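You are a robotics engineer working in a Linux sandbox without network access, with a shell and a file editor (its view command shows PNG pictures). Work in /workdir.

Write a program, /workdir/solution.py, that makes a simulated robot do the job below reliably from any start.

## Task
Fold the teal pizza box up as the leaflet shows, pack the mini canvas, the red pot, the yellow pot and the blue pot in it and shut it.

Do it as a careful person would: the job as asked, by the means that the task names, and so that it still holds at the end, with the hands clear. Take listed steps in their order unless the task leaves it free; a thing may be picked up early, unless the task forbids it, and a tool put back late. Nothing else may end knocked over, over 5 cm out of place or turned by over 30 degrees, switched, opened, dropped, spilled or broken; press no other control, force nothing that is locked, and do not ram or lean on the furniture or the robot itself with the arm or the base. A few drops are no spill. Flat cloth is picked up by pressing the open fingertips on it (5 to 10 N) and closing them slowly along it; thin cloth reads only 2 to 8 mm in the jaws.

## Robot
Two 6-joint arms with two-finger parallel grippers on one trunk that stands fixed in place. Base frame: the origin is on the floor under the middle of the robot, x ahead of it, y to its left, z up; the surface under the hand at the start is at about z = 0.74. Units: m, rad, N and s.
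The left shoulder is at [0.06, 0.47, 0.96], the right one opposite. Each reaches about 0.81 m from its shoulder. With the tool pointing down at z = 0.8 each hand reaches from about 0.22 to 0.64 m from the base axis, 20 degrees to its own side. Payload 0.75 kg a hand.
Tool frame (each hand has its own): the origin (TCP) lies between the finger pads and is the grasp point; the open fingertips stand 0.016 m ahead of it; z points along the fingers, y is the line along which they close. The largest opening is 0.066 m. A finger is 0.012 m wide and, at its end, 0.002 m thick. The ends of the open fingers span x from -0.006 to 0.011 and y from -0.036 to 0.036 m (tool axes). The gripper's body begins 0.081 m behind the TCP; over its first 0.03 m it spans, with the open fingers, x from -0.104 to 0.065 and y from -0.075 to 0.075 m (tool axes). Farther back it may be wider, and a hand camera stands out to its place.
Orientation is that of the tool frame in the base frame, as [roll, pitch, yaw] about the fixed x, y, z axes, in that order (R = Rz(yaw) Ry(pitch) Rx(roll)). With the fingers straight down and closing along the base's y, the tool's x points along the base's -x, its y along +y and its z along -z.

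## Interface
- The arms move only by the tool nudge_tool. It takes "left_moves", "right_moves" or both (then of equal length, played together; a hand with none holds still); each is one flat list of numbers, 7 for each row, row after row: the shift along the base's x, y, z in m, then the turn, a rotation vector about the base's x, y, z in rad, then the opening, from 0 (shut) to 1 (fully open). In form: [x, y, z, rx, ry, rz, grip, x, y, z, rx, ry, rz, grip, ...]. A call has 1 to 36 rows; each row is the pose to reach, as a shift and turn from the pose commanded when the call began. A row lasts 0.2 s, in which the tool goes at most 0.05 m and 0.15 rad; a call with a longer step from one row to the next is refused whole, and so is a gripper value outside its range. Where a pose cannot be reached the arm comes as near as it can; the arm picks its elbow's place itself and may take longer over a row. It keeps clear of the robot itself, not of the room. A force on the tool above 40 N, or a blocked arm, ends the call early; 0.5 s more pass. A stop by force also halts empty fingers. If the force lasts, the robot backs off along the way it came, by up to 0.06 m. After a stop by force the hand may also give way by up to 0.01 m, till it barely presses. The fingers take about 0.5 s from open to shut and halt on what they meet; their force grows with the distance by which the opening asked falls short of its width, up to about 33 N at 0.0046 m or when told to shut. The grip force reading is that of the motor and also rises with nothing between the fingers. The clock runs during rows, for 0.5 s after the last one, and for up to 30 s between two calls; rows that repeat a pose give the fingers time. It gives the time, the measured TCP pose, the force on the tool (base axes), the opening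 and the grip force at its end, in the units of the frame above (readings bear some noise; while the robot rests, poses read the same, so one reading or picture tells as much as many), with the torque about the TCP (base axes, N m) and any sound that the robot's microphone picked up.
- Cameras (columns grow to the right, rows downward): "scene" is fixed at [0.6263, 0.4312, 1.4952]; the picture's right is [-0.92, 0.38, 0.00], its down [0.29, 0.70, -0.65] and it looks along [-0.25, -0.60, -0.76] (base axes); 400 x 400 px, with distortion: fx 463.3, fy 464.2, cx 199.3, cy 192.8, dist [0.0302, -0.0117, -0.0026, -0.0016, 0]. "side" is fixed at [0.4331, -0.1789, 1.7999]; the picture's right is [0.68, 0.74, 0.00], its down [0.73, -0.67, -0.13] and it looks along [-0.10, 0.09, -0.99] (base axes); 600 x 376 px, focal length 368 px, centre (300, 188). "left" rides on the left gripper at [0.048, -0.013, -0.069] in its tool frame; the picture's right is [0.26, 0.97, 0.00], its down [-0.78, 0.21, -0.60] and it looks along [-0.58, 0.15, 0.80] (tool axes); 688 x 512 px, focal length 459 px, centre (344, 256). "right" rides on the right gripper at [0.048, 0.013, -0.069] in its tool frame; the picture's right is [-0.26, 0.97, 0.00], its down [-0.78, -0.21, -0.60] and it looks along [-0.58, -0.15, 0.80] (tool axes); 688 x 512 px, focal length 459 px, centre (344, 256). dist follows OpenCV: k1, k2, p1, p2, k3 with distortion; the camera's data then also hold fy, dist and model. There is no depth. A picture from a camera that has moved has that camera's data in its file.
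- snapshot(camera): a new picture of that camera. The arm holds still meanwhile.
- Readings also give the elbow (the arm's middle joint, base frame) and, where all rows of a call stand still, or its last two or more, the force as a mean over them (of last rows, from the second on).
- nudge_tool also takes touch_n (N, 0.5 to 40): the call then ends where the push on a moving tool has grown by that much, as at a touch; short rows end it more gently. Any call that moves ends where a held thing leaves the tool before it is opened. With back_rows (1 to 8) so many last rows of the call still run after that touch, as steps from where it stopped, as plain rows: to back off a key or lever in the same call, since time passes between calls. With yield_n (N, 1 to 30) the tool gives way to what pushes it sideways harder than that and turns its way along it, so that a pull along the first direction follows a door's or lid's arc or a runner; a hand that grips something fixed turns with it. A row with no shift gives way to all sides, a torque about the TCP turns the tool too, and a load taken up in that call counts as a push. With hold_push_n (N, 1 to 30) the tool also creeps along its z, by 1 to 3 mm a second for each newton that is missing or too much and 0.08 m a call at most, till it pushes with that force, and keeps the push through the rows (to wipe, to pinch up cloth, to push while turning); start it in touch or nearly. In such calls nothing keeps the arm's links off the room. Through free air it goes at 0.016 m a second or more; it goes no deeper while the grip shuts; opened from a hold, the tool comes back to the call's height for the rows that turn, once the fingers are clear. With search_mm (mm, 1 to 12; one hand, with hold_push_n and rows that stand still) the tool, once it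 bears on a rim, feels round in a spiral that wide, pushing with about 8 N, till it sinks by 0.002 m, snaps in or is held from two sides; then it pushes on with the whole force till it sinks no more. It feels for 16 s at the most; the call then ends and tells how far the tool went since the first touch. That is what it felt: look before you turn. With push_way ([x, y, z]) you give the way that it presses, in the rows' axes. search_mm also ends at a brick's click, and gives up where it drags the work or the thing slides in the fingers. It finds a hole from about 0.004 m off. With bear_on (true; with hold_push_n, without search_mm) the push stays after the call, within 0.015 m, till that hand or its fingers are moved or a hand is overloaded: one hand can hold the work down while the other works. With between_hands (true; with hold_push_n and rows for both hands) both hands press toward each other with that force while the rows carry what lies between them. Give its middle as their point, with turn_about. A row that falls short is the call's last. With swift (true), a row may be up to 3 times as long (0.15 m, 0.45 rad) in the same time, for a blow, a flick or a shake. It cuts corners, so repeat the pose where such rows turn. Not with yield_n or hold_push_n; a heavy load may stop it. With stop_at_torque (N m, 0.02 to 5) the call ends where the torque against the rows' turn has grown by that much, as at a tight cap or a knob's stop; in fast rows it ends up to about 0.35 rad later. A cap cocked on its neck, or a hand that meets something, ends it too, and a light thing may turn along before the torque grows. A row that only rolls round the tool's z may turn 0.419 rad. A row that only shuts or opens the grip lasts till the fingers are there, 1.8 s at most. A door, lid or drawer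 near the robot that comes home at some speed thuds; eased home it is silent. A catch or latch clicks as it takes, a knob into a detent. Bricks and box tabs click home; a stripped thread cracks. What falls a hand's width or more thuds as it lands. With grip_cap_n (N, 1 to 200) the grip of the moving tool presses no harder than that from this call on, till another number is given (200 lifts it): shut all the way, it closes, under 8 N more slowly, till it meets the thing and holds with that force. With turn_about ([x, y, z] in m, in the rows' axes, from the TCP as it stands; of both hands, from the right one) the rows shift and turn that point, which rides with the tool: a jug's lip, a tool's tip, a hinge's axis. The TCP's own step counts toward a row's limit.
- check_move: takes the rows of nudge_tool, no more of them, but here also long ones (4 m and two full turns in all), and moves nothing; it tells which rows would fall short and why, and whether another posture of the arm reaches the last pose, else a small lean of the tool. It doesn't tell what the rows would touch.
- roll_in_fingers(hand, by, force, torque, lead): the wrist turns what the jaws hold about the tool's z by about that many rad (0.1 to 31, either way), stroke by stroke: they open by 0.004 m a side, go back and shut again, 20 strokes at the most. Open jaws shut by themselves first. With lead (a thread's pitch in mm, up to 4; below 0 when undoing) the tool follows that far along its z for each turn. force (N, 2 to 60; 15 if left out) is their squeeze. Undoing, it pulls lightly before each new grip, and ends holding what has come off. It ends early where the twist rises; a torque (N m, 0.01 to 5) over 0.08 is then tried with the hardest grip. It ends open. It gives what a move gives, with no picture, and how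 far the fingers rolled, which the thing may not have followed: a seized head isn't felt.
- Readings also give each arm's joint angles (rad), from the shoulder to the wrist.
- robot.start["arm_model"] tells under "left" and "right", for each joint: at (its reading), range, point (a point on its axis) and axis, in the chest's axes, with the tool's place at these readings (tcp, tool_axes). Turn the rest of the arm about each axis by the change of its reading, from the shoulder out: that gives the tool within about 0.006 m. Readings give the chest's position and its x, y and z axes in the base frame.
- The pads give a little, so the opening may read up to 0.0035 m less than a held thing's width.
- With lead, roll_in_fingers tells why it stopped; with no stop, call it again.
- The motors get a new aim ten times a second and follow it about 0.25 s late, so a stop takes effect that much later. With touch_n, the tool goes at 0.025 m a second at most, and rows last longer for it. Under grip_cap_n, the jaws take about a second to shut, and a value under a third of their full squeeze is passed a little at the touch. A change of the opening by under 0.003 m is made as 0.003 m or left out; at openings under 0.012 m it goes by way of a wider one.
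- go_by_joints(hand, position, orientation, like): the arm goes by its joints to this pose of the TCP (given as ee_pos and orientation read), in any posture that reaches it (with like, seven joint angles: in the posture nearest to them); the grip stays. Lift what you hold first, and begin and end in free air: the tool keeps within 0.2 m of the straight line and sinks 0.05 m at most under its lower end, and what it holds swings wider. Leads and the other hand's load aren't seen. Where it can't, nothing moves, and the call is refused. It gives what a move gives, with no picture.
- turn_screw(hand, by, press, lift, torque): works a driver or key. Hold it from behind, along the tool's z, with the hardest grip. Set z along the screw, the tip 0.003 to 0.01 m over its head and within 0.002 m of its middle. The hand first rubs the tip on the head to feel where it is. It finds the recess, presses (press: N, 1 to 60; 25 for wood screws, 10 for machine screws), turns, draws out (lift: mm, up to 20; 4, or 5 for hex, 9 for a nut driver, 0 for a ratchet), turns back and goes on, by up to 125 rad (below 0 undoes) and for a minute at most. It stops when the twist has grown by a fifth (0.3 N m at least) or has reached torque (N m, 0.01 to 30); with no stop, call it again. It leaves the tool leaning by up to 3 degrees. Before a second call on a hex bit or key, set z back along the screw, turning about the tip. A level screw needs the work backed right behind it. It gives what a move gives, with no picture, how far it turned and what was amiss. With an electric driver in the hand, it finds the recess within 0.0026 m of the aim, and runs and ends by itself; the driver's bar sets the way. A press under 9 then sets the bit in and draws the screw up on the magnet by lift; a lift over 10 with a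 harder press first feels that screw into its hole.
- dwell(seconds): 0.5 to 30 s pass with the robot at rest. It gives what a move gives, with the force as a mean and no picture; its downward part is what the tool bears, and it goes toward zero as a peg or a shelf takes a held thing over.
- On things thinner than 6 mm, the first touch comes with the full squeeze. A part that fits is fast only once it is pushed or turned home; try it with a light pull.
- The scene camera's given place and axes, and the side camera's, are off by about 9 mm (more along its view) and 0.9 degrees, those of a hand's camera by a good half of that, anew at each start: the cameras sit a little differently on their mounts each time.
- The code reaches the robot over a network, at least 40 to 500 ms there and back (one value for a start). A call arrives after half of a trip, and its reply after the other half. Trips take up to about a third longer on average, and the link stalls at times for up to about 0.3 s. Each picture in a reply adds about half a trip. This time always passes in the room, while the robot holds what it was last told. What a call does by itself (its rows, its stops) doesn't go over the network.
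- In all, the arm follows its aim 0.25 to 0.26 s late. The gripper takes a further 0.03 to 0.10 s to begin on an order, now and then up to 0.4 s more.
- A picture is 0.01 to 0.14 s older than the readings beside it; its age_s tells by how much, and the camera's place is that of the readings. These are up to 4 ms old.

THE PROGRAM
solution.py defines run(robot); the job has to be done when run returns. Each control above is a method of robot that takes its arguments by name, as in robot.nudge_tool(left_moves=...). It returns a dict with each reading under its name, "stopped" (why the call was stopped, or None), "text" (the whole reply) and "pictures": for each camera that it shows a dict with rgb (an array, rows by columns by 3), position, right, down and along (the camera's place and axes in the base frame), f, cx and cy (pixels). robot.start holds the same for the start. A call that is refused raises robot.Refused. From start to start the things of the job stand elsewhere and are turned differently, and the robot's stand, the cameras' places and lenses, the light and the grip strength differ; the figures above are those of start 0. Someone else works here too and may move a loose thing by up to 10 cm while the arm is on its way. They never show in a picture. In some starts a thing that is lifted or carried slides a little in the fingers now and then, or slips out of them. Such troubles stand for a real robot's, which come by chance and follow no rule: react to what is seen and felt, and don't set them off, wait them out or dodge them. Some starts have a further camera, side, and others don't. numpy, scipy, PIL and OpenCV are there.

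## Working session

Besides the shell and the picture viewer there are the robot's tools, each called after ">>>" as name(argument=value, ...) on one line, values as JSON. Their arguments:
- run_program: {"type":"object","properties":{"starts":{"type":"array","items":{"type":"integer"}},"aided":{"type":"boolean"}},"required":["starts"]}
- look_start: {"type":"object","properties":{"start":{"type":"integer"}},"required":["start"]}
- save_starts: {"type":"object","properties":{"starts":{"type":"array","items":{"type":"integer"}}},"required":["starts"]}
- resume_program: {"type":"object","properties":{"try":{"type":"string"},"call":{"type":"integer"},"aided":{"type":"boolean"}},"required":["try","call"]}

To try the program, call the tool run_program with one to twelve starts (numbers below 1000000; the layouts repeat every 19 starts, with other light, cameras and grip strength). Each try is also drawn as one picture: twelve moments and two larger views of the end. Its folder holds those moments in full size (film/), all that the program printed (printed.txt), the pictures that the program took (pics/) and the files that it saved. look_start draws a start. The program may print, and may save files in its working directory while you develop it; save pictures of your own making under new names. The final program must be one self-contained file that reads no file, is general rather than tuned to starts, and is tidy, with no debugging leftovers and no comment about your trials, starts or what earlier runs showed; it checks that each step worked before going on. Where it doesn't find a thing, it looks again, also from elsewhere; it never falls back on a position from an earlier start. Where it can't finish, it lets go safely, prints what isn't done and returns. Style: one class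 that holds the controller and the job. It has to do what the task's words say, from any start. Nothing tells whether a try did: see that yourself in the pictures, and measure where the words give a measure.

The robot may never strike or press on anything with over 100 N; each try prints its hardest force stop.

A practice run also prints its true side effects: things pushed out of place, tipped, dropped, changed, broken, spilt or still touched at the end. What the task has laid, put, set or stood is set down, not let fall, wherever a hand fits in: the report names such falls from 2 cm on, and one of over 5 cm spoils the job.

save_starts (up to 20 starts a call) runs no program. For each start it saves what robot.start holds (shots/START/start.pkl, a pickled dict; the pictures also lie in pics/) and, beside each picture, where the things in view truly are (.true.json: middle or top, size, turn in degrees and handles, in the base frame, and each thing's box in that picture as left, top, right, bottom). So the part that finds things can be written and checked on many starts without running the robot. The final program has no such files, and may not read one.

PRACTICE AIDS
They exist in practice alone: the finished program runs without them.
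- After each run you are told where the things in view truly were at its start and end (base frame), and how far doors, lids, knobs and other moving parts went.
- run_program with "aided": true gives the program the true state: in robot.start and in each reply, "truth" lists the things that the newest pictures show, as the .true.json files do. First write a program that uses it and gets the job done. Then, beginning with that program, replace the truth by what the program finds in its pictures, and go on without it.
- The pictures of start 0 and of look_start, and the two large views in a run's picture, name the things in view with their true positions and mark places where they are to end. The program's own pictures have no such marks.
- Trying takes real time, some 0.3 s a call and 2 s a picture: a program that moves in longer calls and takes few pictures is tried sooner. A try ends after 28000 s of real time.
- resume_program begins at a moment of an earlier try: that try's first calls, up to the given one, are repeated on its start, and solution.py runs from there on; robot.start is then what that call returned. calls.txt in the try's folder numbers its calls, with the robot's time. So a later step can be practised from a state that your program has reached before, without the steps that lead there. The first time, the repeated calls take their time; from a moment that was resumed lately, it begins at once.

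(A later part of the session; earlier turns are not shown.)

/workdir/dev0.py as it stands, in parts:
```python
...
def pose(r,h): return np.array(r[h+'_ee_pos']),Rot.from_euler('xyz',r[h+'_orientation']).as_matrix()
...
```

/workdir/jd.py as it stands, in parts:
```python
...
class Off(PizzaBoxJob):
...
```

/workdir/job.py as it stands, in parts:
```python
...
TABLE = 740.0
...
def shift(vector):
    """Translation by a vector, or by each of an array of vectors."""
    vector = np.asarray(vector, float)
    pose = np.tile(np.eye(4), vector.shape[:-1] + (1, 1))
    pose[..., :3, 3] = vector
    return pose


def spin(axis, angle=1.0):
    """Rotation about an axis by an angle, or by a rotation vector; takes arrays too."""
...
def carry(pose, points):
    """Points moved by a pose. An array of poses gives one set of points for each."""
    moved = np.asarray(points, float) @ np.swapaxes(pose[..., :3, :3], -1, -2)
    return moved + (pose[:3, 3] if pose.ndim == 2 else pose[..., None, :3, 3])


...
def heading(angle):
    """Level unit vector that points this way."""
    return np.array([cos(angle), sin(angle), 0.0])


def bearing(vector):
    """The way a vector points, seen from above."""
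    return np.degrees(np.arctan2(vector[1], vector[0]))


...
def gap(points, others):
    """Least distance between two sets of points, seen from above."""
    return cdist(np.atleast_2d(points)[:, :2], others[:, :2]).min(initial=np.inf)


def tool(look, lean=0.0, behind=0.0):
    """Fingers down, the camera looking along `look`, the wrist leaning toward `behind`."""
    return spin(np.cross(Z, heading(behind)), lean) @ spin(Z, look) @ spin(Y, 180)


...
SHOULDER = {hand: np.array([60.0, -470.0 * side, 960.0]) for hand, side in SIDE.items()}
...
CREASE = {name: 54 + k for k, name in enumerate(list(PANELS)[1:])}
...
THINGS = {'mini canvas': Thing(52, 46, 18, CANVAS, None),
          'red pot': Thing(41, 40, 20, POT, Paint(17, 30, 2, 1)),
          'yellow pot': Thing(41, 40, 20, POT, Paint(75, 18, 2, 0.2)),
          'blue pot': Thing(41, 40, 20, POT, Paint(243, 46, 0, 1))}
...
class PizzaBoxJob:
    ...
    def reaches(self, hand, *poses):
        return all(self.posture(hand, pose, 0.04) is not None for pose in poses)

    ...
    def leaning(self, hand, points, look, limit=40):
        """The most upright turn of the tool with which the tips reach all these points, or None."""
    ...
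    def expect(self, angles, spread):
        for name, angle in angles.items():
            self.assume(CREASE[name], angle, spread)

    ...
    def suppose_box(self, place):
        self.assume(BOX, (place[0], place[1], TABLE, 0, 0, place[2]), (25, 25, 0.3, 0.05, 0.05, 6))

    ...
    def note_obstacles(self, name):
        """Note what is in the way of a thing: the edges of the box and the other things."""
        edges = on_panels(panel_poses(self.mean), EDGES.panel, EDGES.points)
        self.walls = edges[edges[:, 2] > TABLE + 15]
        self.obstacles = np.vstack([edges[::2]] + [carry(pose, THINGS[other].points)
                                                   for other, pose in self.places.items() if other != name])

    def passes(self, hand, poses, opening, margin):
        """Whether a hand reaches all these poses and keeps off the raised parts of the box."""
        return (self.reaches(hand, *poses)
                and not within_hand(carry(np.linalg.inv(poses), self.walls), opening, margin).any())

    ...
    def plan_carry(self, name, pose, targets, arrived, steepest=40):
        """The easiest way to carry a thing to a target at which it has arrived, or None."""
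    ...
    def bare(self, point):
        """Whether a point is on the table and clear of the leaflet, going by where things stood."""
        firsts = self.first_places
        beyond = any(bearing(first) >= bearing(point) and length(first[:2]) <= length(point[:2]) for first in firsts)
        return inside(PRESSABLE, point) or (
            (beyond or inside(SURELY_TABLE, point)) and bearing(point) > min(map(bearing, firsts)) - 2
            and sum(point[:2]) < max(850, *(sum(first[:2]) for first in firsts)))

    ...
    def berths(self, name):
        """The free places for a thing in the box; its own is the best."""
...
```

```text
truly, at the end (base frame, m): teal pizza box middle [0.394, -0.012, 0.741], turned 164.0 degrees; mini canvas middle [0.359, -0.024, 0.752], turned 164.0 degrees; teal pizza box inside top [0.393, -0.014, 0.743], turned 164.0 degrees; red pot middle [0.418, -0.048, 0.753], turned -125.0 degrees; yellow pot middle [0.436, 0.018, 0.753], turned 82.0 degrees; blue pot middle [0.371, 0.046, 0.753], turned -80.0 degrees; teal pizza box right front ear middle [0.363, 0.089, 0.767], turned to 89.6 degrees (shut 90.0, open 0.0); teal pizza box back wall middle [0.368, -0.101, 0.767], turned to 88.3 degrees (shut 90.0, open 0.0); teal pizza box wall top middle [0.418, 0.073, 0.793], turned to 88.6 degrees (shut 90.0, open 0.0); teal pizza box left back ear middle [0.425, -0.113, 0.767], turned to 89.5 degrees (shut 90.0, open 0.0); teal pizza box front wall middle [0.419, 0.076, 0.767], turned to 89.4 degrees (shut 90.0, open 0.0); teal pizza box inner wall middle [0.417, 0.069, 0.768], turned to 90.6 degrees (shut 90.0, open 0.0); teal pizza box lid flap middle [0.416, 0.065, 0.765], turned to 86.0 degrees (shut 90.0, open 0.0); teal pizza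 box lid middle [0.392, -0.018, 0.789], turned to 93.8 degrees (shut 90.0, open 0.0); teal pizza box right side middle [0.31, 0.012, 0.767], turned to 89.6 degrees (shut 90.0, open 0.0); teal pizza box right lid wing middle [0.313, 0.008, 0.769], turned to 88.0 degrees (shut 90.0, open 0.0)
truly, parts that move: teal pizza box right front ear turns from 90 (shut) to 0 (open) degrees: -0 at the start, -52.8 to 150.4 on the way, 89.6 at the end; teal pizza box right side turns from 90 (shut) to 0 (open) degrees: 0 at the start, 0 to 155 on the way, 89.6 at the end; teal pizza box front wall turns from 90 (shut) to 0 (open) degrees: -0 at the start, -0.1 to 90.6 on the way, 89.4 at the end; teal pizza box wall top turns from 90 (shut) to 0 (open) degrees: -0 at the start, -0.6 to 98.3 on the way, 88.6 at the end; teal pizza box inner wall turns from 90 (shut) to 0 (open) degrees: 0 at the start, 0 to 105.1 on the way, 90.6 at the end; teal pizza box left front ear turns from 90 (shut) to 0 (open) degrees: -0 at the start, -29.2 to 148.5 on the way, 89.6 at the end; teal pizza box left side turns from 90 (shut) to 0 (open) degrees: 0 at the start, -0.1 to 148.7 on the way, 89.6 at the end; teal pizza box back wall turns from 90 (shut) to 0 (open) degrees: -0 at the start, -2.7 to 90.5 on the way, 88.3 at the end
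The box is folded, packed and shut.

start 1018: the program ran to its end; ended at 1188 s after 660 calls; force stops 0; side effects: none; picture: runs/090_start1018/film.png
truly, at the start (base frame, m): teal pizza box middle [0.366, -0.043, 0.741], turned -147.0 degrees; mini canvas middle [0.396, 0.239, 0.749], turned 176.0 degrees; teal pizza box inside top [0.367, -0.044, 0.743], turned -147.0 degrees; red pot middle [0.303, 0.223, 0.75], turned 72.0 degrees; yellow pot middle [0.517, 0.323, 0.75], turned 91.0 degrees; blue pot middle [0.569, 0.21, 0.75], turned 164.0 degrees; teal pizza box right side middle [0.272, -0.104, 0.741], turned to 0.0 degrees (shut 90.0, open 0.0); teal pizza box front wall middle [0.302, 0.055, 0.741], turned to -0.0 degrees (shut 90.0, open 0.0); teal pizza box back wall middle [0.43, -0.141, 0.741], turned to -0.0 degrees (shut 90.0, open 0.0); teal pizza box left side middle [0.46, 0.018, 0.741], turned to 0.0 degrees (shut 90.0, open 0.0); teal pizza box wall top middle [0.286, 0.08, 0.741], turned to -0.0 degrees (shut 90.0, open 0.0); teal pizza box right front ear middle [0.208, -0.005, 0.741], turned to -0.0 degrees (shut 90.0, open 0.0); teal pizza box right back ear middle [0.336, -0.202, 0.741], turned to 0.0 degrees (shut 90.0, open 0.0); teal pizza box inner wall middle [0.271, 0.104, 0.741], turned to 0.0 degrees (shut 90.0, open 0.0); teal pizza box left front ear middle [0.396, 0.117, 0.741], turned to -0.0 degrees (shut 90.0, open 0.0); teal pizza box left back ear middle [0.524, -0.08, 0.741], turned to 0.0 degrees (shut 90.0, open 0.0)
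truly, at the end (base frame, m): teal pizza box middle [0.389, -0.011, 0.741], turned 165.0 degrees; mini canvas middle [0.355, -0.031, 0.752], turned 165.0 degrees; teal pizza box inside top [0.389, -0.012, 0.743], turned 165.0 degrees; red pot middle [0.415, -0.054, 0.753], turned 26.0 degrees; yellow pot middle [0.431, 0.019, 0.753], turned 4.0 degrees; blue pot middle [0.368, 0.041, 0.753], turned 85.0 degrees; teal pizza box back wall middle [0.365, -0.1, 0.767], turned to 87.8 degrees (shut 90.0, open 0.0); teal pizza box right front ear middle [0.356, 0.09, 0.767], turned to 89.6 degrees (shut 90.0, open 0.0); teal pizza box right back ear middle [0.31, -0.081, 0.767], turned to 89.5 degrees (shut 90.0, open 0.0); teal pizza box wall top middle [0.412, 0.075, 0.793], turned to 90.2 degrees (shut 90.0, open 0.0); teal pizza box left back ear middle [0.423, -0.111, 0.767], turned to 89.5 degrees (shut 90.0, open 0.0); teal pizza box front wall middle [0.412, 0.078, 0.767], turned to 89.4 degrees (shut 90.0, open 0.0); teal pizza box inner wall middle [0.411, 0.071, 0.767], turned to 89.0 degrees (shut 90.0, open 0.0); teal pizza box lid flap middle [0.409, 0.067, 0.765], turned to 85.4 degrees (shut 90.0, open 0.0); teal pizza box lid middle [0.387, -0.017, 0.789], turned to 94.4 degrees (shut 90.0, open 0.0); teal pizza box right side middle [0.305, 0.012, 0.767], turned to 89.6 degrees (shut 90.0, open 0.0)
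truly, parts that move: teal pizza box right side turns from 90 (shut) to 0 (open) degrees: 0 at the start, 0 to 151.4 on the way, 89.6 at the end; teal pizza box front wall turns from 90 (shut) to 0 (open) degrees: -0 at the start, -0.1 to 90.6 on the way, 89.4 at the end; teal pizza box back wall turns from 90 (shut) to 0 (open) degrees: -0 at the start, -1.3 to 90.5 on the way, 87.8 at the end; teal pizza box left side turns from 90 (shut) to 0 (open) degrees: 0 at the start, 0 to 148.7 on the way, 89.6 at the end; teal pizza box wall top turns from 90 (shut) to 0 (open) degrees: -0 at the start, -0.4 to 98.3 on the way, 90.2 at the end; teal pizza box right front ear turns from 90 (shut) to 0 (open) degrees: -0 at the start, -39.8 to 149.9 on the way, 89.6 at the end; teal pizza box right back ear turns from 90 (shut) to 0 (open) degrees: 0 at the start, -40.2 to 150.4 on the way, 89.5 at the end; teal pizza box inner wall turns from 90 (shut) to 0 (open) degrees: 0 at the start, 0 to 109.2 on the way, 89 at the end
The box is folded, packed and shut.

start 1019: the program ran to its end; ended at 1447 s after 790 calls; force stops 0; side effects: none; picture: runs/090_start1019/film.png
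truly, at the start (base frame, m): teal pizza box middle [0.329, -0.249, 0.741], turned 99.0 degrees; mini canvas middle [0.581, 0.079, 0.749], turned -49.0 degrees; teal pizza box inside top [0.327, -0.25, 0.743], turned 99.0 degrees; red pot middle [0.379, -0.024, 0.75], turned -110.0 degrees; yellow pot middle [0.585, -0.019, 0.75], turned 31.0 degrees; blue pot middle [0.485, -0.026, 0.75], turned 149.0 degrees; teal pizza box front wall middle [0.444, -0.231, 0.741], turned to -0.0 degrees (shut 90.0, open 0.0); teal pizza box wall top middle [0.473, -0.226, 0.741], turned to -0.0 degrees (shut 90.0, open 0.0); teal pizza box inner wall middle [0.501, -0.221, 0.741], turned to 0.0 degrees (shut 90.0, open 0.0); teal pizza box left front ear middle [0.463, -0.341, 0.741], turned to -0.0 degrees (shut 90.0, open 0.0); teal pizza box left side middle [0.347, -0.36, 0.741], turned to 0.0 degrees (shut 90.0, open 0.0); teal pizza box right front ear middle [0.427, -0.12, 0.741], turned to -0.0 degrees (shut 90.0, open 0.0); teal pizza box right side middle [0.311, -0.139, 0.741], turned to 0.0 degrees (shut 90.0, open 0.0); teal pizza box back wall middle [0.213, -0.268, 0.741], turned to -0.0 degrees (shut 90.0, open 0.0); teal pizza box left back ear middle [0.231, -0.379, 0.741], turned to 0.0 degrees (shut 90.0, open 0.0); leaflet middle [0.507, -0.553, 0.873], turned -150.0 degrees
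truly, at the end (base frame, m): teal pizza box middle [0.391, -0.014, 0.741], turned 164.0 degrees; mini canvas middle [0.355, -0.036, 0.752], turned 165.0 degrees; teal pizza box inside top [0.39, -0.016, 0.743], turned 164.0 degrees; red pot middle [0.416, -0.056, 0.753], turned -158.0 degrees; yellow pot middle [0.434, 0.015, 0.753], turned -30.0 degrees; blue pot middle [0.368, 0.036, 0.753], turned 90.0 degrees; teal pizza box right front ear middle [0.361, 0.087, 0.767], turned to 89.6 degrees (shut 90.0, open 0.0); teal pizza box back wall middle [0.365, -0.103, 0.767], turned to 88.1 degrees (shut 90.0, open 0.0); teal pizza box wall top middle [0.416, 0.07, 0.793], turned to 83.9 degrees (shut 90.0, open 0.0); teal pizza box left back ear middle [0.422, -0.116, 0.767], turned to 89.5 degrees (shut 90.0, open 0.0); teal pizza box front wall middle [0.417, 0.074, 0.767], turned to 89.5 degrees (shut 90.0, open 0.0); teal pizza box inner wall middle [0.415, 0.067, 0.768], turned to 95.2 degrees (shut 90.0, open 0.0); teal pizza box lid flap middle [0.413, 0.063, 0.765], turned to 85.8 degrees (shut 90.0, open 0.0); teal pizza box lid middle [0.389, -0.021, 0.789], turned to 94.1 degrees (shut 90.0, open 0.0); teal pizza box right side middle [0.308, 0.01, 0.767], turned to 89.6 degrees (shut 90.0, open 0.0); teal pizza box left front ear middle [0.471, 0.054, 0.767], turned to 89.6 degrees (shut 90.0, open 0.0)
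truly, parts that move: teal pizza box front wall turns from 90 (shut) to 0 (open) degrees: -0 at the start, -0.1 to 90.6 on the way, 89.5 at the end; teal pizza box wall top turns from 90 (shut) to 0 (open) degrees: -0 at the start, -0.5 to 98.2 on the way, 83.9 at the end; teal pizza box inner wall turns from 90 (shut) to 0 (open) degrees: 0 at the start, 0 to 109.8 on the way, 95.2 at the end; teal pizza box left front ear turns from 90 (shut) to 0 (open) degrees: -0 at the start, -28.7 to 147.8 on the way, 89.6 at the end; teal pizza box left side turns from 90 (shut) to 0 (open) degrees: 0 at the start, 0 to 148.6 on the way, 89.6 at the end; teal pizza box right front ear turns from 90 (shut) to 0 (open) degrees: -0 at the start, -28.4 to 148.9 on the way, 89.6 at the end; teal pizza box right side turns from 90 (shut) to 0 (open) degrees: 0 at the start, 0 to 148.5 on the way, 89.6 at the end; teal pizza box back wall turns from 90 (shut) to 0 (open) degrees: -0 at the start, -0.9 to 90.5 on the way, 88.1 at the end
The box is folded, packed and shut.

start 1020: the program ran to its end; ended at 1183 s after 649 calls; force stops 0; side effects: none; picture: runs/090_start1020/film.png
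truly, at the start (base frame, m): teal pizza box middle [0.341, -0.256, 0.741], turned 145.0 degrees; mini canvas middle [0.643, 0.084, 0.749], turned 134.0 degrees; teal pizza box inside top [0.34, -0.257, 0.743], turned 145.0 degrees; red pot middle [0.501, 0.175, 0.75], turned -83.0 degrees; yellow pot middle [0.508, -0.071, 0.75], turned 121.0 degrees; blue pot middle [0.55, -0.001, 0.75], turned 14.0 degrees; teal pizza box right side middle [0.249, -0.192, 0.741], turned to 0.0 degrees (shut 90.0, open 0.0); teal pizza box right front ear middle [0.316, -0.095, 0.741], turned to -0.0 degrees (shut 90.0, open 0.0); teal pizza box front wall middle [0.408, -0.159, 0.741], turned to -0.0 degrees (shut 90.0, open 0.0); teal pizza box wall top middle [0.424, -0.136, 0.741], turned to -0.0 degrees (shut 90.0, open 0.0); teal pizza box inner wall middle [0.44, -0.112, 0.741], turned to 0.0 degrees (shut 90.0, open 0.0); teal pizza box right back ear middle [0.182, -0.288, 0.741], turned to 0.0 degrees (shut 90.0, open 0.0); teal pizza box back wall middle [0.274, -0.352, 0.741], turned to -0.0 degrees (shut 90.0, open 0.0); teal pizza box left side middle [0.433, -0.32, 0.741], turned to 0.0 degrees (shut 90.0, open 0.0); teal pizza box left front ear middle [0.5, -0.223, 0.741], turned to -0.0 degrees (shut 90.0, open 0.0); teal pizza box left back ear middle [0.366, -0.416, 0.741], turned to 0.0 degrees (shut 90.0, open 0.0)
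truly, at the end (base frame, m): teal pizza box middle [0.411, 0.021, 0.741], turned 165.0 degrees; mini canvas middle [0.695, 0.123, 0.749], turned 134.0 degrees; teal pizza box inside top [0.411, 0.019, 0.743], turned 165.0 degrees; red pot middle [0.524, 0.17, 0.75], turned -81.0 degrees; yellow pot middle [0.602, -0.1, 0.75], turned 113.0 degrees; blue pot middle [0.584, 0.1, 0.75], turned 23.0 degrees; teal pizza box lid flap middle [0.345, -0.232, 0.899], turned to 69.2 degrees (shut 90.0, open 0.0); teal pizza box lid middle [0.36, -0.174, 0.824], turned to 8.7 degrees (shut 90.0, open 0.0); teal pizza box right lid wing middle [0.282, -0.143, 0.841], turned to 86.0 degrees (shut 90.0, open 0.0); teal pizza box left lid wing middle [0.443, -0.186, 0.841], turned to 86.5 degrees (shut 90.0, open 0.0); teal pizza box right front ear middle [0.379, 0.121, 0.767], turned to 89.6 degrees (shut 90.0, open 0.0); teal pizza box wall top middle [0.434, 0.106, 0.792], turned to 91.9 degrees (shut 90.0, open 0.0); teal pizza box front wall middle [0.435, 0.109, 0.767], turned to 89.4 degrees (shut 90.0, open 0.0); teal pizza box inner wall middle [0.433, 0.103, 0.767], turned to 87.3 degrees (shut 90.0, open 0.0); teal pizza box right side middle [0.328, 0.043, 0.767], turned to 89.6 degrees (shut 90.0, open 0.0); teal pizza box back wall middle [0.382, -0.089, 0.755], turned to 31.2 degrees (shut 90.0, open 0.0)
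truly, parts that move: teal pizza box right side turns from 90 (shut) to 0 (open) degrees: 0 at the start, 0 to 149.2 on the way, 89.6 at the end; teal pizza box right front ear turns from 90 (shut) to 0 (open) degrees: -0 at the start, -31.6 to 149 on the way, 89.6 at the end; teal pizza box front wall turns from 90 (shut) to 0 (open) degrees: -0 at the start, -0.1 to 90.6 on the way, 89.4 at the end; teal pizza box wall top turns from 90 (shut) to 0 (open) degrees: -0 at the start, -0.4 to 98.3 on the way, 91.9 at the end; teal pizza box inner wall turns from 90 (shut) to 0 (open) degrees: 0 at the start, 0 to 109.1 on the way, 87.3 at the end; teal pizza box right back ear turns from 90 (shut) to 0 (open) degrees: 0 at the start, -32.1 to 150 on the way, 88.6 at the end; teal pizza box back wall turns from 90 (shut) to 0 (open) degrees: -0 at the start, -1 to 32.5 on the way, 31.2 at the end; teal pizza box left side turns from 90 (shut) to 0 (open) degrees: 0 at the start, 0 to 148.3 on the way, 89.7 at the end
Stopped at packing the mini canvas: the mini canvas is not in the box. Not done: packing the mini canvas, packing the red pot, packing the yellow pot, packing the blue pot, shutting the box.

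start 1021: the program ran to its end; ended at 1642 s after 785 calls; force stops 0; side effects: none; picture: runs/090_start1021/film.png
truly, at the start (base frame, m): teal pizza box middle [0.379, -0.131, 0.741], turned 19.0 degrees; mini canvas middle [0.456, 0.225, 0.749], turned -20.0 degrees; teal pizza box inside top [0.378, -0.129, 0.743], turned 19.0 degrees; red pot middle [0.549, 0.23, 0.75], turned 43.0 degrees; yellow pot middle [0.248, 0.323, 0.75], turned 73.0 degrees; blue pot middle [0.368, 0.413, 0.75], turned -41.0 degrees; teal pizza box back wall middle [0.341, -0.02, 0.741], turned to -0.0 degrees (shut 90.0, open 0.0); teal pizza box right back ear middle [0.447, 0.016, 0.741], turned to 0.0 degrees (shut 90.0, open 0.0); teal pizza box lid middle [0.305, 0.086, 0.741], turned to 0.0 degrees (shut 90.0, open 0.0); teal pizza box left back ear middle [0.235, -0.057, 0.741], turned to 0.0 degrees (shut 90.0, open 0.0); teal pizza box right lid wing middle [0.4, 0.122, 0.741], turned to 0.0 degrees (shut 90.0, open 0.0); teal pizza box right side middle [0.485, -0.095, 0.741], turned to 0.0 degrees (shut 90.0, open 0.0); teal pizza box left lid wing middle [0.207, 0.056, 0.741], turned to 0.0 degrees (shut 90.0, open 0.0); teal pizza box left side middle [0.273, -0.167, 0.741], turned to 0.0 degrees (shut 90.0, open 0.0); teal pizza box lid flap middle [0.27, 0.188, 0.741], turned to 0.0 degrees (shut 90.0, open 0.0); teal pizza box front wall middle [0.417, -0.242, 0.741], turned to -0.0 degrees (shut 90.0, open 0.0)
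truly, at the end (base frame, m): teal pizza box middle [0.391, -0.011, 0.741], turned 165.0 degrees; teal pizza box inside top [0.391, -0.013, 0.743], turned 165.0 degrees; red pot middle [0.417, -0.05, 0.753], turned -21.0 degrees; yellow pot middle [0.432, 0.019, 0.753], turned 6.0 degrees; blue pot middle [0.367, 0.041, 0.753], turned -135.0 degrees; teal pizza box back wall middle [0.367, -0.101, 0.767], turned to 87.6 degrees (shut 90.0, open 0.0); teal pizza box right front ear middle [0.359, 0.089, 0.767], turned to 89.6 degrees (shut 90.0, open 0.0); teal pizza box right back ear middle [0.312, -0.081, 0.767], turned to 89.5 degrees (shut 90.0, open 0.0); teal pizza box wall top middle [0.414, 0.074, 0.793], turned to 88.3 degrees (shut 90.0, open 0.0); teal pizza box front wall middle [0.415, 0.078, 0.767], turned to 89.4 degrees (shut 90.0, open 0.0); teal pizza box inner wall middle [0.413, 0.071, 0.768], turned to 90.9 degrees (shut 90.0, open 0.0); teal pizza box lid flap middle [0.412, 0.066, 0.765], turned to 85.2 degrees (shut 90.0, open 0.0); teal pizza box lid middle [0.389, -0.018, 0.789], turned to 94.5 degrees (shut 90.0, open 0.0); teal pizza box right side middle [0.307, 0.011, 0.767], turned to 89.7 degrees (shut 90.0, open 0.0); teal pizza box left front ear middle [0.469, 0.059, 0.767], turned to 89.6 degrees (shut 90.0, open 0.0); teal pizza box right lid wing middle [0.31, 0.006, 0.769], turned to 88.0 degrees (shut 90.0, open 0.0)
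truly, parts that move: teal pizza box back wall turns from 90 (shut) to 0 (open) degrees: -0 at the start, -1.2 to 90.5 on the way, 87.6 at the end; teal pizza box right back ear turns from 90 (shut) to 0 (open) degrees: 0 at the start, -35.4 to 149.7 on the way, 89.5 at the end; teal pizza box lid turns from 90 (shut) to 0 (open) degrees: 0 at the start, -1.7 to 94.5 on the way, 94.5 at the end; teal pizza box left back ear turns from 90 (shut) to 0 (open) degrees: 0 at the start, -31.9 to 149.4 on the way, 89.5 at the end; teal pizza box right lid wing turns from 90 (shut) to 0 (open) degrees: 0 at the start, 0 to 147.7 on the way, 88 at the end; teal pizza box right side turns from 90 (shut) to 0 (open) degrees: 0 at the start, -0.1 to 150.1 on the way, 89.7 at the end; teal pizza box left lid wing turns from 90 (shut) to 0 (open) degrees: 0 at the start, 0 to 146.8 on the way, 88 at the end; teal pizza box left side turns from 90 (shut) to 0 (open) degrees: 0 at the start, 0 to 149.3 on the way, 89.6 at the end
The box is folded, packed and shut.

start 1022: the program ran to its end; ended at 1221 s after 643 calls; force stops 0; side effects: none; picture: runs/090_start1022/film.png
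truly, at the start (base frame, m): teal pizza box middle [0.418, -0.084, 0.741], turned -149.0 degrees; mini canvas middle [0.359, 0.278, 0.749], turned 108.0 degrees; teal pizza box inside top [0.418, -0.086, 0.743], turned -149.0 degrees; red pot middle [0.536, 0.221, 0.75], turned 100.0 degrees; yellow pot middle [0.606, 0.325, 0.75], turned 141.0 degrees; blue pot middle [0.448, 0.252, 0.75], turned 18.0 degrees; teal pizza box front wall middle [0.357, 0.016, 0.741], turned to -0.0 degrees (shut 90.0, open 0.0); teal pizza box wall top middle [0.342, 0.041, 0.741], turned to -0.0 degrees (shut 90.0, open 0.0); teal pizza box right front ear middle [0.261, -0.041, 0.741], turned to -0.0 degrees (shut 90.0, open 0.0); teal pizza box right side middle [0.321, -0.142, 0.741], turned to 0.0 degrees (shut 90.0, open 0.0); teal pizza box inner wall middle [0.328, 0.065, 0.741], turned to 0.0 degrees (shut 90.0, open 0.0); teal pizza box left front ear middle [0.453, 0.074, 0.741], turned to -0.0 degrees (shut 90.0, open 0.0); teal pizza box left side middle [0.514, -0.027, 0.741], turned to 0.0 degrees (shut 90.0, open 0.0); teal pizza box back wall middle [0.478, -0.185, 0.741], turned to -0.0 degrees (shut 90.0, open 0.0); teal pizza box right back ear middle [0.382, -0.242, 0.741], turned to 0.0 degrees (shut 90.0, open 0.0); teal pizza box left back ear middle [0.574, -0.127, 0.741], turned to 0.0 degrees (shut 90.0, open 0.0)
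truly, at the end (base frame, m): teal pizza box middle [0.391, -0.006, 0.741], turned 166.0 degrees; mini canvas middle [0.358, -0.027, 0.752], turned -15.0 degrees; teal pizza box inside top [0.39, -0.007, 0.743], turned 166.0 degrees; red pot middle [0.417, -0.044, 0.753], turned 38.0 degrees; yellow pot middle [0.431, 0.019, 0.753], turned 51.0 degrees; blue pot middle [0.37, 0.048, 0.753], turned -58.0 degrees; teal pizza box back wall middle [0.368, -0.095, 0.767], turned to 87.8 degrees (shut 90.0, open 0.0); teal pizza box right front ear middle [0.357, 0.094, 0.767], turned to 89.6 degrees (shut 90.0, open 0.0); teal pizza box right back ear middle [0.313, -0.077, 0.767], turned to 89.7 degrees (shut 90.0, open 0.0); teal pizza box wall top middle [0.413, 0.08, 0.793], turned to 86.5 degrees (shut 90.0, open 0.0); teal pizza box left back ear middle [0.425, -0.106, 0.767], turned to 89.5 degrees (shut 90.0, open 0.0); teal pizza box front wall middle [0.414, 0.083, 0.767], turned to 89.4 degrees (shut 90.0, open 0.0); teal pizza box inner wall middle [0.412, 0.076, 0.768], turned to 92.7 degrees (shut 90.0, open 0.0); teal pizza box lid flap middle [0.411, 0.072, 0.765], turned to 85.4 degrees (shut 90.0, open 0.0); teal pizza box lid middle [0.389, -0.012, 0.789], turned to 94.4 degrees (shut 90.0, open 0.0); teal pizza box right side middle [0.307, 0.016, 0.767], turned to 89.6 degrees (shut 90.0, open 0.0)
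truly, parts that move: teal pizza box front wall turns from 90 (shut) to 0 (open) degrees: -0 at the start, -0.1 to 90.6 on the way, 89.4 at the end; teal pizza box wall top turns from 90 (shut) to 0 (open) degrees: -0 at the start, -0.4 to 97.9 on the way, 86.5 at the end; teal pizza box right front ear turns from 90 (shut) to 0 (open) degrees: -0 at the start, -31.8 to 146.7 on the way, 89.6 at the end; teal pizza box right side turns from 90 (shut) to 0 (open) degrees: 0 at the start, 0 to 149.4 on the way, 89.6 at the end; teal pizza box inner wall turns from 90 (shut) to 0 (open) degrees: 0 at the start, 0 to 106.8 on the way, 92.7 at the end; teal pizza box left front ear turns from 90 (shut) to 0 (open) degrees: -0 at the start, -24.2 to 147.3 on the way, 89.6 at the end; teal pizza box left side turns from 90 (shut) to 0 (open) degrees: 0 at the start, 0 to 146.7 on the way, 89.8 at the end; teal pizza box back wall turns from 90 (shut) to 0 (open) degrees: -0 at the start, -0.8 to 90.5 on the way, 87.8 at the end
The box is folded, packed and shut.

start 1023: the program ran to its end; ended at 1386 s after 735 calls; force stops 0; side effects: none; picture: runs/090_start1023/film.png
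truly, at the start (base frame, m): teal pizza box middle [0.351, -0.183, 0.741], turned 171.0 degrees; mini canvas middle [0.61, 0.157, 0.749], turned -81.0 degrees; teal pizza box inside top [0.351, -0.185, 0.743], turned 171.0 degrees; red pot middle [0.446, 0.144, 0.75], turned -176.0 degrees; yellow pot middle [0.581, 0.01, 0.75], turned -164.0 degrees; blue pot middle [0.569, -0.136, 0.75], turned 5.0 degrees; teal pizza box left side middle [0.462, -0.2, 0.741], turned to 0.0 degrees (shut 90.0, open 0.0); teal pizza box front wall middle [0.369, -0.067, 0.741], turned to -0.0 degrees (shut 90.0, open 0.0); teal pizza box back wall middle [0.334, -0.299, 0.741], turned to -0.0 degrees (shut 90.0, open 0.0); teal pizza box left front ear middle [0.48, -0.084, 0.741], turned to -0.0 degrees (shut 90.0, open 0.0); teal pizza box wall top middle [0.373, -0.039, 0.741], turned to -0.0 degrees (shut 90.0, open 0.0); teal pizza box right side middle [0.24, -0.166, 0.741], turned to 0.0 degrees (shut 90.0, open 0.0); teal pizza box left back ear middle [0.445, -0.315, 0.741], turned to 0.0 degrees (shut 90.0, open 0.0); teal pizza box inner wall middle [0.377, -0.011, 0.741], turned to 0.0 degrees (shut 90.0, open 0.0); teal pizza box right front ear middle [0.258, -0.05, 0.741], turned to -0.0 degrees (shut 90.0, open 0.0); teal pizza box right back ear middle [0.223, -0.282, 0.741], turned to 0.0 degrees (shut 90.0, open 0.0)
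truly, at the end (base frame, m): teal pizza box middle [0.391, -0.009, 0.741], turned 165.0 degrees; mini canvas middle [0.357, -0.03, 0.752], turned 166.0 degrees; teal pizza box inside top [0.39, -0.01, 0.743], turned 165.0 degrees; red pot middle [0.418, -0.049, 0.753], turned 135.0 degrees; yellow pot middle [0.433, 0.018, 0.753], turned 133.0 degrees; blue pot middle [0.366, 0.038, 0.753], turned 48.0 degrees; teal pizza box back wall middle [0.367, -0.098, 0.767], turned to 88.7 degrees (shut 90.0, open 0.0); teal pizza box right front ear middle [0.358, 0.091, 0.767], turned to 89.6 degrees (shut 90.0, open 0.0); teal pizza box right back ear middle [0.312, -0.08, 0.767], turned to 89.5 degrees (shut 90.0, open 0.0); teal pizza box wall top middle [0.413, 0.077, 0.793], turned to 88.1 degrees (shut 90.0, open 0.0); teal pizza box left back ear middle [0.424, -0.109, 0.767], turned to 89.5 degrees (shut 90.0, open 0.0); teal pizza box front wall middle [0.414, 0.08, 0.767], turned to 89.4 degrees (shut 90.0, open 0.0); teal pizza box inner wall middle [0.412, 0.073, 0.768], turned to 91.1 degrees (shut 90.0, open 0.0); teal pizza box lid flap middle [0.411, 0.069, 0.765], turned to 86.4 degrees (shut 90.0, open 0.0); teal pizza box lid middle [0.389, -0.015, 0.789], turned to 93.5 degrees (shut 90.0, open 0.0); teal pizza box right side middle [0.307, 0.013, 0.767], turned to 89.7 degrees (shut 90.0, open 0.0)
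truly, parts that move: teal pizza box left side turns from 90 (shut) to 0 (open) degrees: 0 at the start, 0 to 148.4 on the way, 89.6 at the end; teal pizza box front wall turns from 90 (shut) to 0 (open) degrees: -0 at the start, -0.1 to 90.6 on the way, 89.4 at the end; teal pizza box back wall turns from 90 (shut) to 0 (open) degrees: -0 at the start, -0.9 to 90.5 on the way, 88.7 at the end; teal pizza box left front ear turns from 90 (shut) to 0 (open) degrees: -0 at the start, -28.2 to 149.1 on the way, 89.6 at the end; teal pizza box wall top turns from 90 (shut) to 0 (open) degrees: -0 at the start, -0.5 to 98.3 on the way, 88.1 at the end; teal pizza box right side turns from 90 (shut) to 0 (open) degrees: 0 at the start, -0.1 to 149.6 on the way, 89.7 at the end; teal pizza box left back ear turns from 90 (shut) to 0 (open) degrees: 0 at the start, -28.7 to 147.3 on the way, 89.5 at the end; teal pizza box inner wall turns from 90 (shut) to 0 (open) degrees: 0 at the start, -0.3 to 109.7 on the way, 91.1 at the end
The box is folded, packed and shut.
```

View /workdir/runs/090_start1020/film.png

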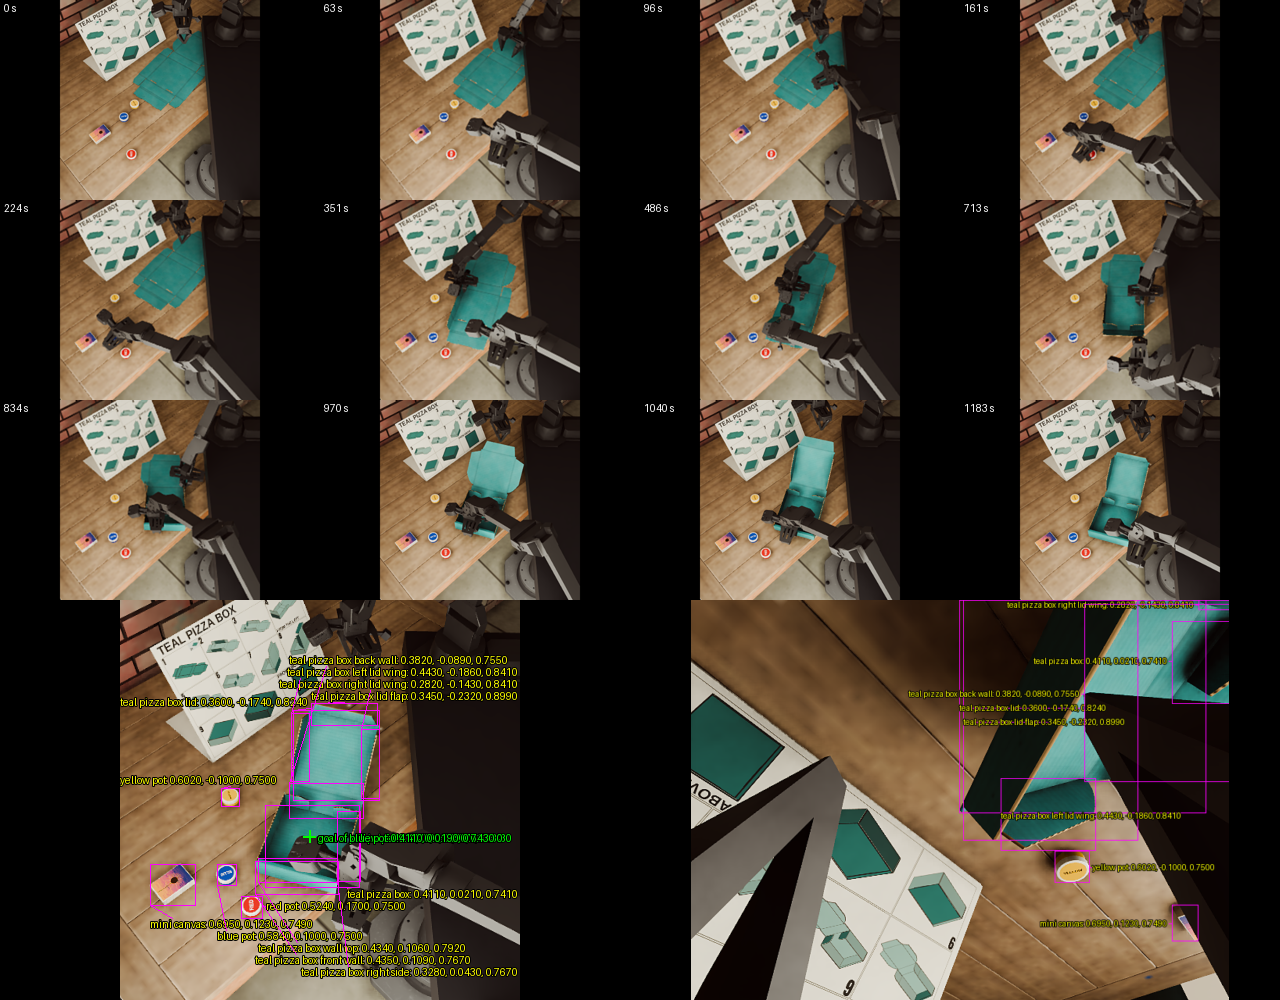

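```bash
cd /workdir; cp -r src v/src_090; cp job.py v/job_090.py; ls runs/090_start1020/pics | grep png | sed 's/.png//' | tr '\n' ' '; echo; ls runs/090_start1021/pics | grep png | tail -22 | sed 's/.png//' | tr '\n' ' '; cat stub.py; cat exp.py | head -30
```

```text
000_left 000_right 000_scene 000_side 008_scene 011_right 015_right 019_right 022_right 026_right 030_right 033_right 038_right 041_right 045_right 051_left 055_left 059_left 062_left 066_left 069_left 073_left 077_left 081_left 084_left 088_left 091_left 101_left 105_left 108_left 112_left 115_left 119_left 121_left 135_left 141_right 143_right 156_right 160_right 165_left 168_left 181_left 184_left 198_right 211_right 215_right 218_right 266_right 269_right 320_right 327_left 355_right 360_left 374_right 379_left 382_left 416_right 421_left 426_right 432_left 454_right 459_left 504_right 509_left 541_right 546_left 551_right 554_left 564_scene 567_right 579_scene 582_right 586_scene 589_right 611_scene 614_right 618_scene 621_right 633_scene 636_right 642_right 645_left 650_left 653_left 664_left 667_left 679_left 682_left 693_left 696_left 
724_left 727_left 730_left 733_left 745_left 748_left 751_left 754_left 756_left 768_left 771_left 774_left 777_left 780_left 791_left 794_left 799_right 802_left 813_right 816_left 840_right 845_left import os,sys,re; sys.path.insert(0,'/workdir')
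os.environ['OMP_NUM_THREADS']=os.environ['OPENBLAS_NUM_THREADS']='1'
import exp
def run(robot): getattr(exp,'e'+re.search(r'start(\d+)',os.getcwd()).group(1))(robot)
from jd import *
cv2.setNumThreads(1)
def e138(robot): Dev(robot,(80,138,582)).go(16,16,1)
def side(s,name,press=7,lead=0,twist=0,hold=20):
    hand, outward = 'right', PANELS[name].outward
    def aim(angle, push=0, press=0, room=0):
        along, normal = outward * cos(angle) + Z * sin(angle), Z * cos(angle) - outward * sin(angle)
        reach = np.interp(angle, (65, 100, 152), (38, 43, 37+lead))
        point = (outward * (SIDE_HINGE + (WALL - reach) * max(cos(angle), 0)) + 25 * Y + HALF_CARD * Z + reach * along - (2 + room) * normal)
        return s.finger_at(point, tool(-90), outward, OPEN, force=push * normal - press * Z)
    start = aim(57, room=8)
    s.glide(hand, start._replace(pose=shift(70 * Z) @ start.pose)); s.move(hand, start); s.settle(hand)
    def ly():
        d=difference(s.goal('left'),s.tip('left')); s.log('   ly',(s.frame[:3,:3].T@d[1]).round(1),'T',np.round(s.reading['left_torque'],2),'Fr',np.round(s.frame[:3,:3].T@s.reading['right_wrist_force'],1))
    ly()
    for angle in np.linspace(65, 152, 8):
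        s.move(hand, aim(angle, np.interp(angle, (65, 110), (0, 3)), np.interp(angle, (127, 152), (0, press))), step=15); ly()
    s.pause(9); ly()
    s.move(hand, *(aim(angle, np.interp(angle, (85, 125), (0, 3))) for angle in (135, 118, 101, 85)), aim(70, room=5), step=20); ly()
def e133(robot):
    s=Dev(robot,(80,133,264)); s.go(5,5,1,pre=lambda: side(s,'right side',13))
def e138(robot):
    s=Dev(robot,(82,138,611))
    def f():
        s.tuck_flap(); s.move('right', s.lid_finger(180, 10), step=5, wait=2); s.pause(7); s.move('right', s.lid_finger(180, room=2), s.lid_finger(180, room=60), step=10)
    s.go(16,16,1,pre=f)
def e133(robot):
    s=Dev(robot,(80,133,264))
    def f():
        for r in (0,-1,-2,-3,1,0,-1,-2):
```

```bash
cd /workdir && cat mock.py | head -50; sed -n '86,104p' runs/090_start1020/calls.txt | tr '\n' ';'; cat > far.py <<'E'
from jd import *
import job
o=Off(); o.suppose_box((411,21,165)); o.expect({k:90 for k in CREASE},1); o.expect({'back wall':31,'lid':8,'flap':69,'left wing':86,'right wing':86},1)
def P(n,x,y,t=0): return shift((x,y,TABLE+THINGS[n].height))@spin(Z,t)
o.first_places=[np.array([x,y,760.]) for x,y in((643,84),(501,175),(508,-71),(550,-1))]
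o.places={n:P(n,*a) for n,a in zip(THINGS,((695,123,134),(524,170),(602,-100),(584,100)))}
name='mini canvas'; o.note_obstacles(name); pose=o.places[name]; start=pose[:3,3]
targets=sorted(o.berths(name),key=lambda t:t.cost); print(len(targets),o.plan_carry(name,pose,targets,o.packed))
from collections import Counter
C=Counter(); points=THINGS[name].points
for distance,way in product(range(30,200,15),range(0,360,15)):
    slide=distance*heading(way); swept=carry(shift(np.linspace(.15*slide,1.15*slide,10))@pose,points)
    if not o.bare(start+slide): C['bare']+=1; continue
    if gap(swept.reshape(-1,3),o.obstacles)<15: C['obst']+=1; continue
    path=np.linspace(start,start+1.15*slide,3); turn=o.leaning('left',path,bearing(start-SHOULDER['left']))
    if turn is None: C['reach']+=1; continue
    if not o.passes('left',shift(path)@turn,0,8): C['pass']+=1; continue
    C[distance,way,bool(o.plan_carry(name,shift(slide)@pose,targets,o.packed))]+=1
print(C)
for lean in range(30,80,5):
    print(lean,[r for r in range(680,860,5) if o.reaches('left',shift(SHOULDER['left']*(1,1,0)+r*heading(-29)+758*Z)@tool(-29,lean,151))][-1:],end=' ')
E
python far.py
```

```text
from plan import *
class Mock(Off):
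    "perfect robot; records reach margins and clearance"
    def __init__(s): super().__init__(); s.rec=[]; s.tag=''; s.ev=[]
    def call(s,control,**k): s.sounds='click'; return {}
    def joints(s,h): return s.arms[h].joints if hasattr(s.arms[h],'joints') else super().joints(h)
    def anchor(s,h): s.arms[h].adrift=False
    def send(s,rows,**k): pass
    def settle(s,*h): s.sounds='click'
    def command(s,h,q,o,w):
        r=super().command(h,q,o,w); s.rec.append((s.tag,h,q,s.goal(h),s.goal(OTHER[h]),o)); return r
    def clamp(s,h,aim,*a): s.move(h,aim._replace(opening=0))
    def width(s,h): return s.w
    def squeeze(s,h): return 9
    def view(s,*a): pass
    def spot(s,*a): return 0,None
    def track_box(s,*a): pass
    def locate(s,n,h=None): s.last_eye=h or min(SIDE,key=lambda h:length(SHOULDER[h]-s.places[n][:3,3]))
    def slide_blank(s): s.suppose_box(np.array(FOR_SIDES)+s.off)
    def lift_side(s,n):
        s.w=7; s.reading=dict(s.reading); s.reading['right_torque']=np.zeros(3); super().lift_side(n); s.w=9
    def transfer(s,n,p):
        s.w=THINGS[n].grip; super().transfer(n,p); s.w=9; q=carry(np.linalg.inv(box_pose(s.mean)),s.places[n][:3,3])[:2] if 'pack' in s.tag else s.places[n][:2,3]
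        s.ev.append(f"{'P' if 'pack' in s.tag else 'A'}{n[0]}:{p.hand[0]}{np.degrees(np.arccos(-p.way[0][2,2]-1e-9*0 if abs(p.way[0][2,2])<1 else 1)):.0f}"+('' if 'pack' in s.tag and length(q-BERTHS[n])<2 else f'({q[0]:.0f},{q[1]:.0f})'))
    def slide_thing(s,n,g):
        r=super().slide_thing(n,g); s.ev.append(f'D{n[0]}({s.places[n][0,3]:.0f},{s.places[n][1,3]:.0f})' if r else 'D-'); return r
BODY=np.array([(x,y,z) for x in(-108,61) for y in(-75,75) for z in(-96,-126)]+[(0,0,0),(0,0,-214)])
def go(off=(0,0,0),st=17,verbose=True,jit=0,seed=0):
    s=Mock(); s.off=np.array(off); s.w=9; b,I,L=layout(st); s.suppose_box(b)
    s.places={n:shift((p[0],p[1],TABLE+THINGS[n].height))@spin(Z,p[2]) for n,p in I.items()}; out=[]; R=np.random.default_rng(seed)
    for n in s.places: s.places[n]=shift((*R.uniform(-jit,jit,2),0))@s.places[n]@spin(Z,R.uniform(-180,180)*(jit>0))
    for title,step in list(s.steps())[3:]:
        s.tag=title
        try: step()
        except Setback as e: out.append(f'{title}: {e}'); s.let_go()
    if verbose:
        for t in dict.fromkeys(r[0] for r in s.rec):
            for h in SIDE:
                R=[r for r in s.rec if r[0]==t and r[1]==h]
                if not R: continue
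                Q=np.array([r[2] for r in R]); m=np.minimum(Q-JOINT_LOW,JOINT_HIGH-Q).min(0); P=carry(np.array([r[3] for r in R]),BODY).reshape(-1,3)
                leaf=((P[:,:2]-(513,-360))@(-.73,.68)+(P[:,2]-740)*.3).min(); beam=np.maximum(P[:,0]-195,P[:,2]-835).min()
                print(f'{t:28s}{h[0]} rows {len(R):4d} margins',m.round(2),f'leaf {leaf:.0f} beam {beam:.0f} xmax {P[:,0].max():.0f} zbody {P.reshape(-1,10,3)[:,:8,2].min()-740:.0f}')
    return s.ev+out
if __name__=='__main__': print(go())
86 136.2 s nudge_tool;87 136.3 s snapshot;88 139.3 s nudge_tool;89 140.2 s nudge_tool;90 140.3 s snapshot;91 143.8 s nudge_tool;92 144.6 s nudge_tool;93 144.8 s snapshot;94 148.2 s nudge_tool;95 149.1 s nudge_tool;96 149.3 s snapshot;97 152.7 s nudge_tool;98 153.6 s nudge_tool;99 153.7 s snapshot;100 155.2 s nudge_tool;101 155.3 s snapshot;102 156.5 s nudge_tool;103 157.3 s nudge_tool;104 158.6 s nudge_tool;468 None
Counter({'bare': 123, 'reach': 104, 'obst': 61})
30 [690] 35 [705] 40 [715] 45 [725] 50 [735] 55 [740] 60 [] 65 [] 70 [] 75 [] 
```

```bash
cd /workdir && python -c "
import cv2,numpy as np
n=['1020/pics/091_left','1020/pics/101_left','1020/pics/105_left','1020/pics/119_left','1020/pics/184_left','1021/pics/794_left']
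im=[cv2.putText(cv2.resize(cv2.imread(f'runs/090_start{k}.png'),(413,307)),k,(5,20),0,.6,(0,0,255),2) for k in n]
cv2.imwrite('v/a.png',np.vstack([np.hstack(im[i:i+3]) for i in (0,3)]))"
```

```text
(no output)
```

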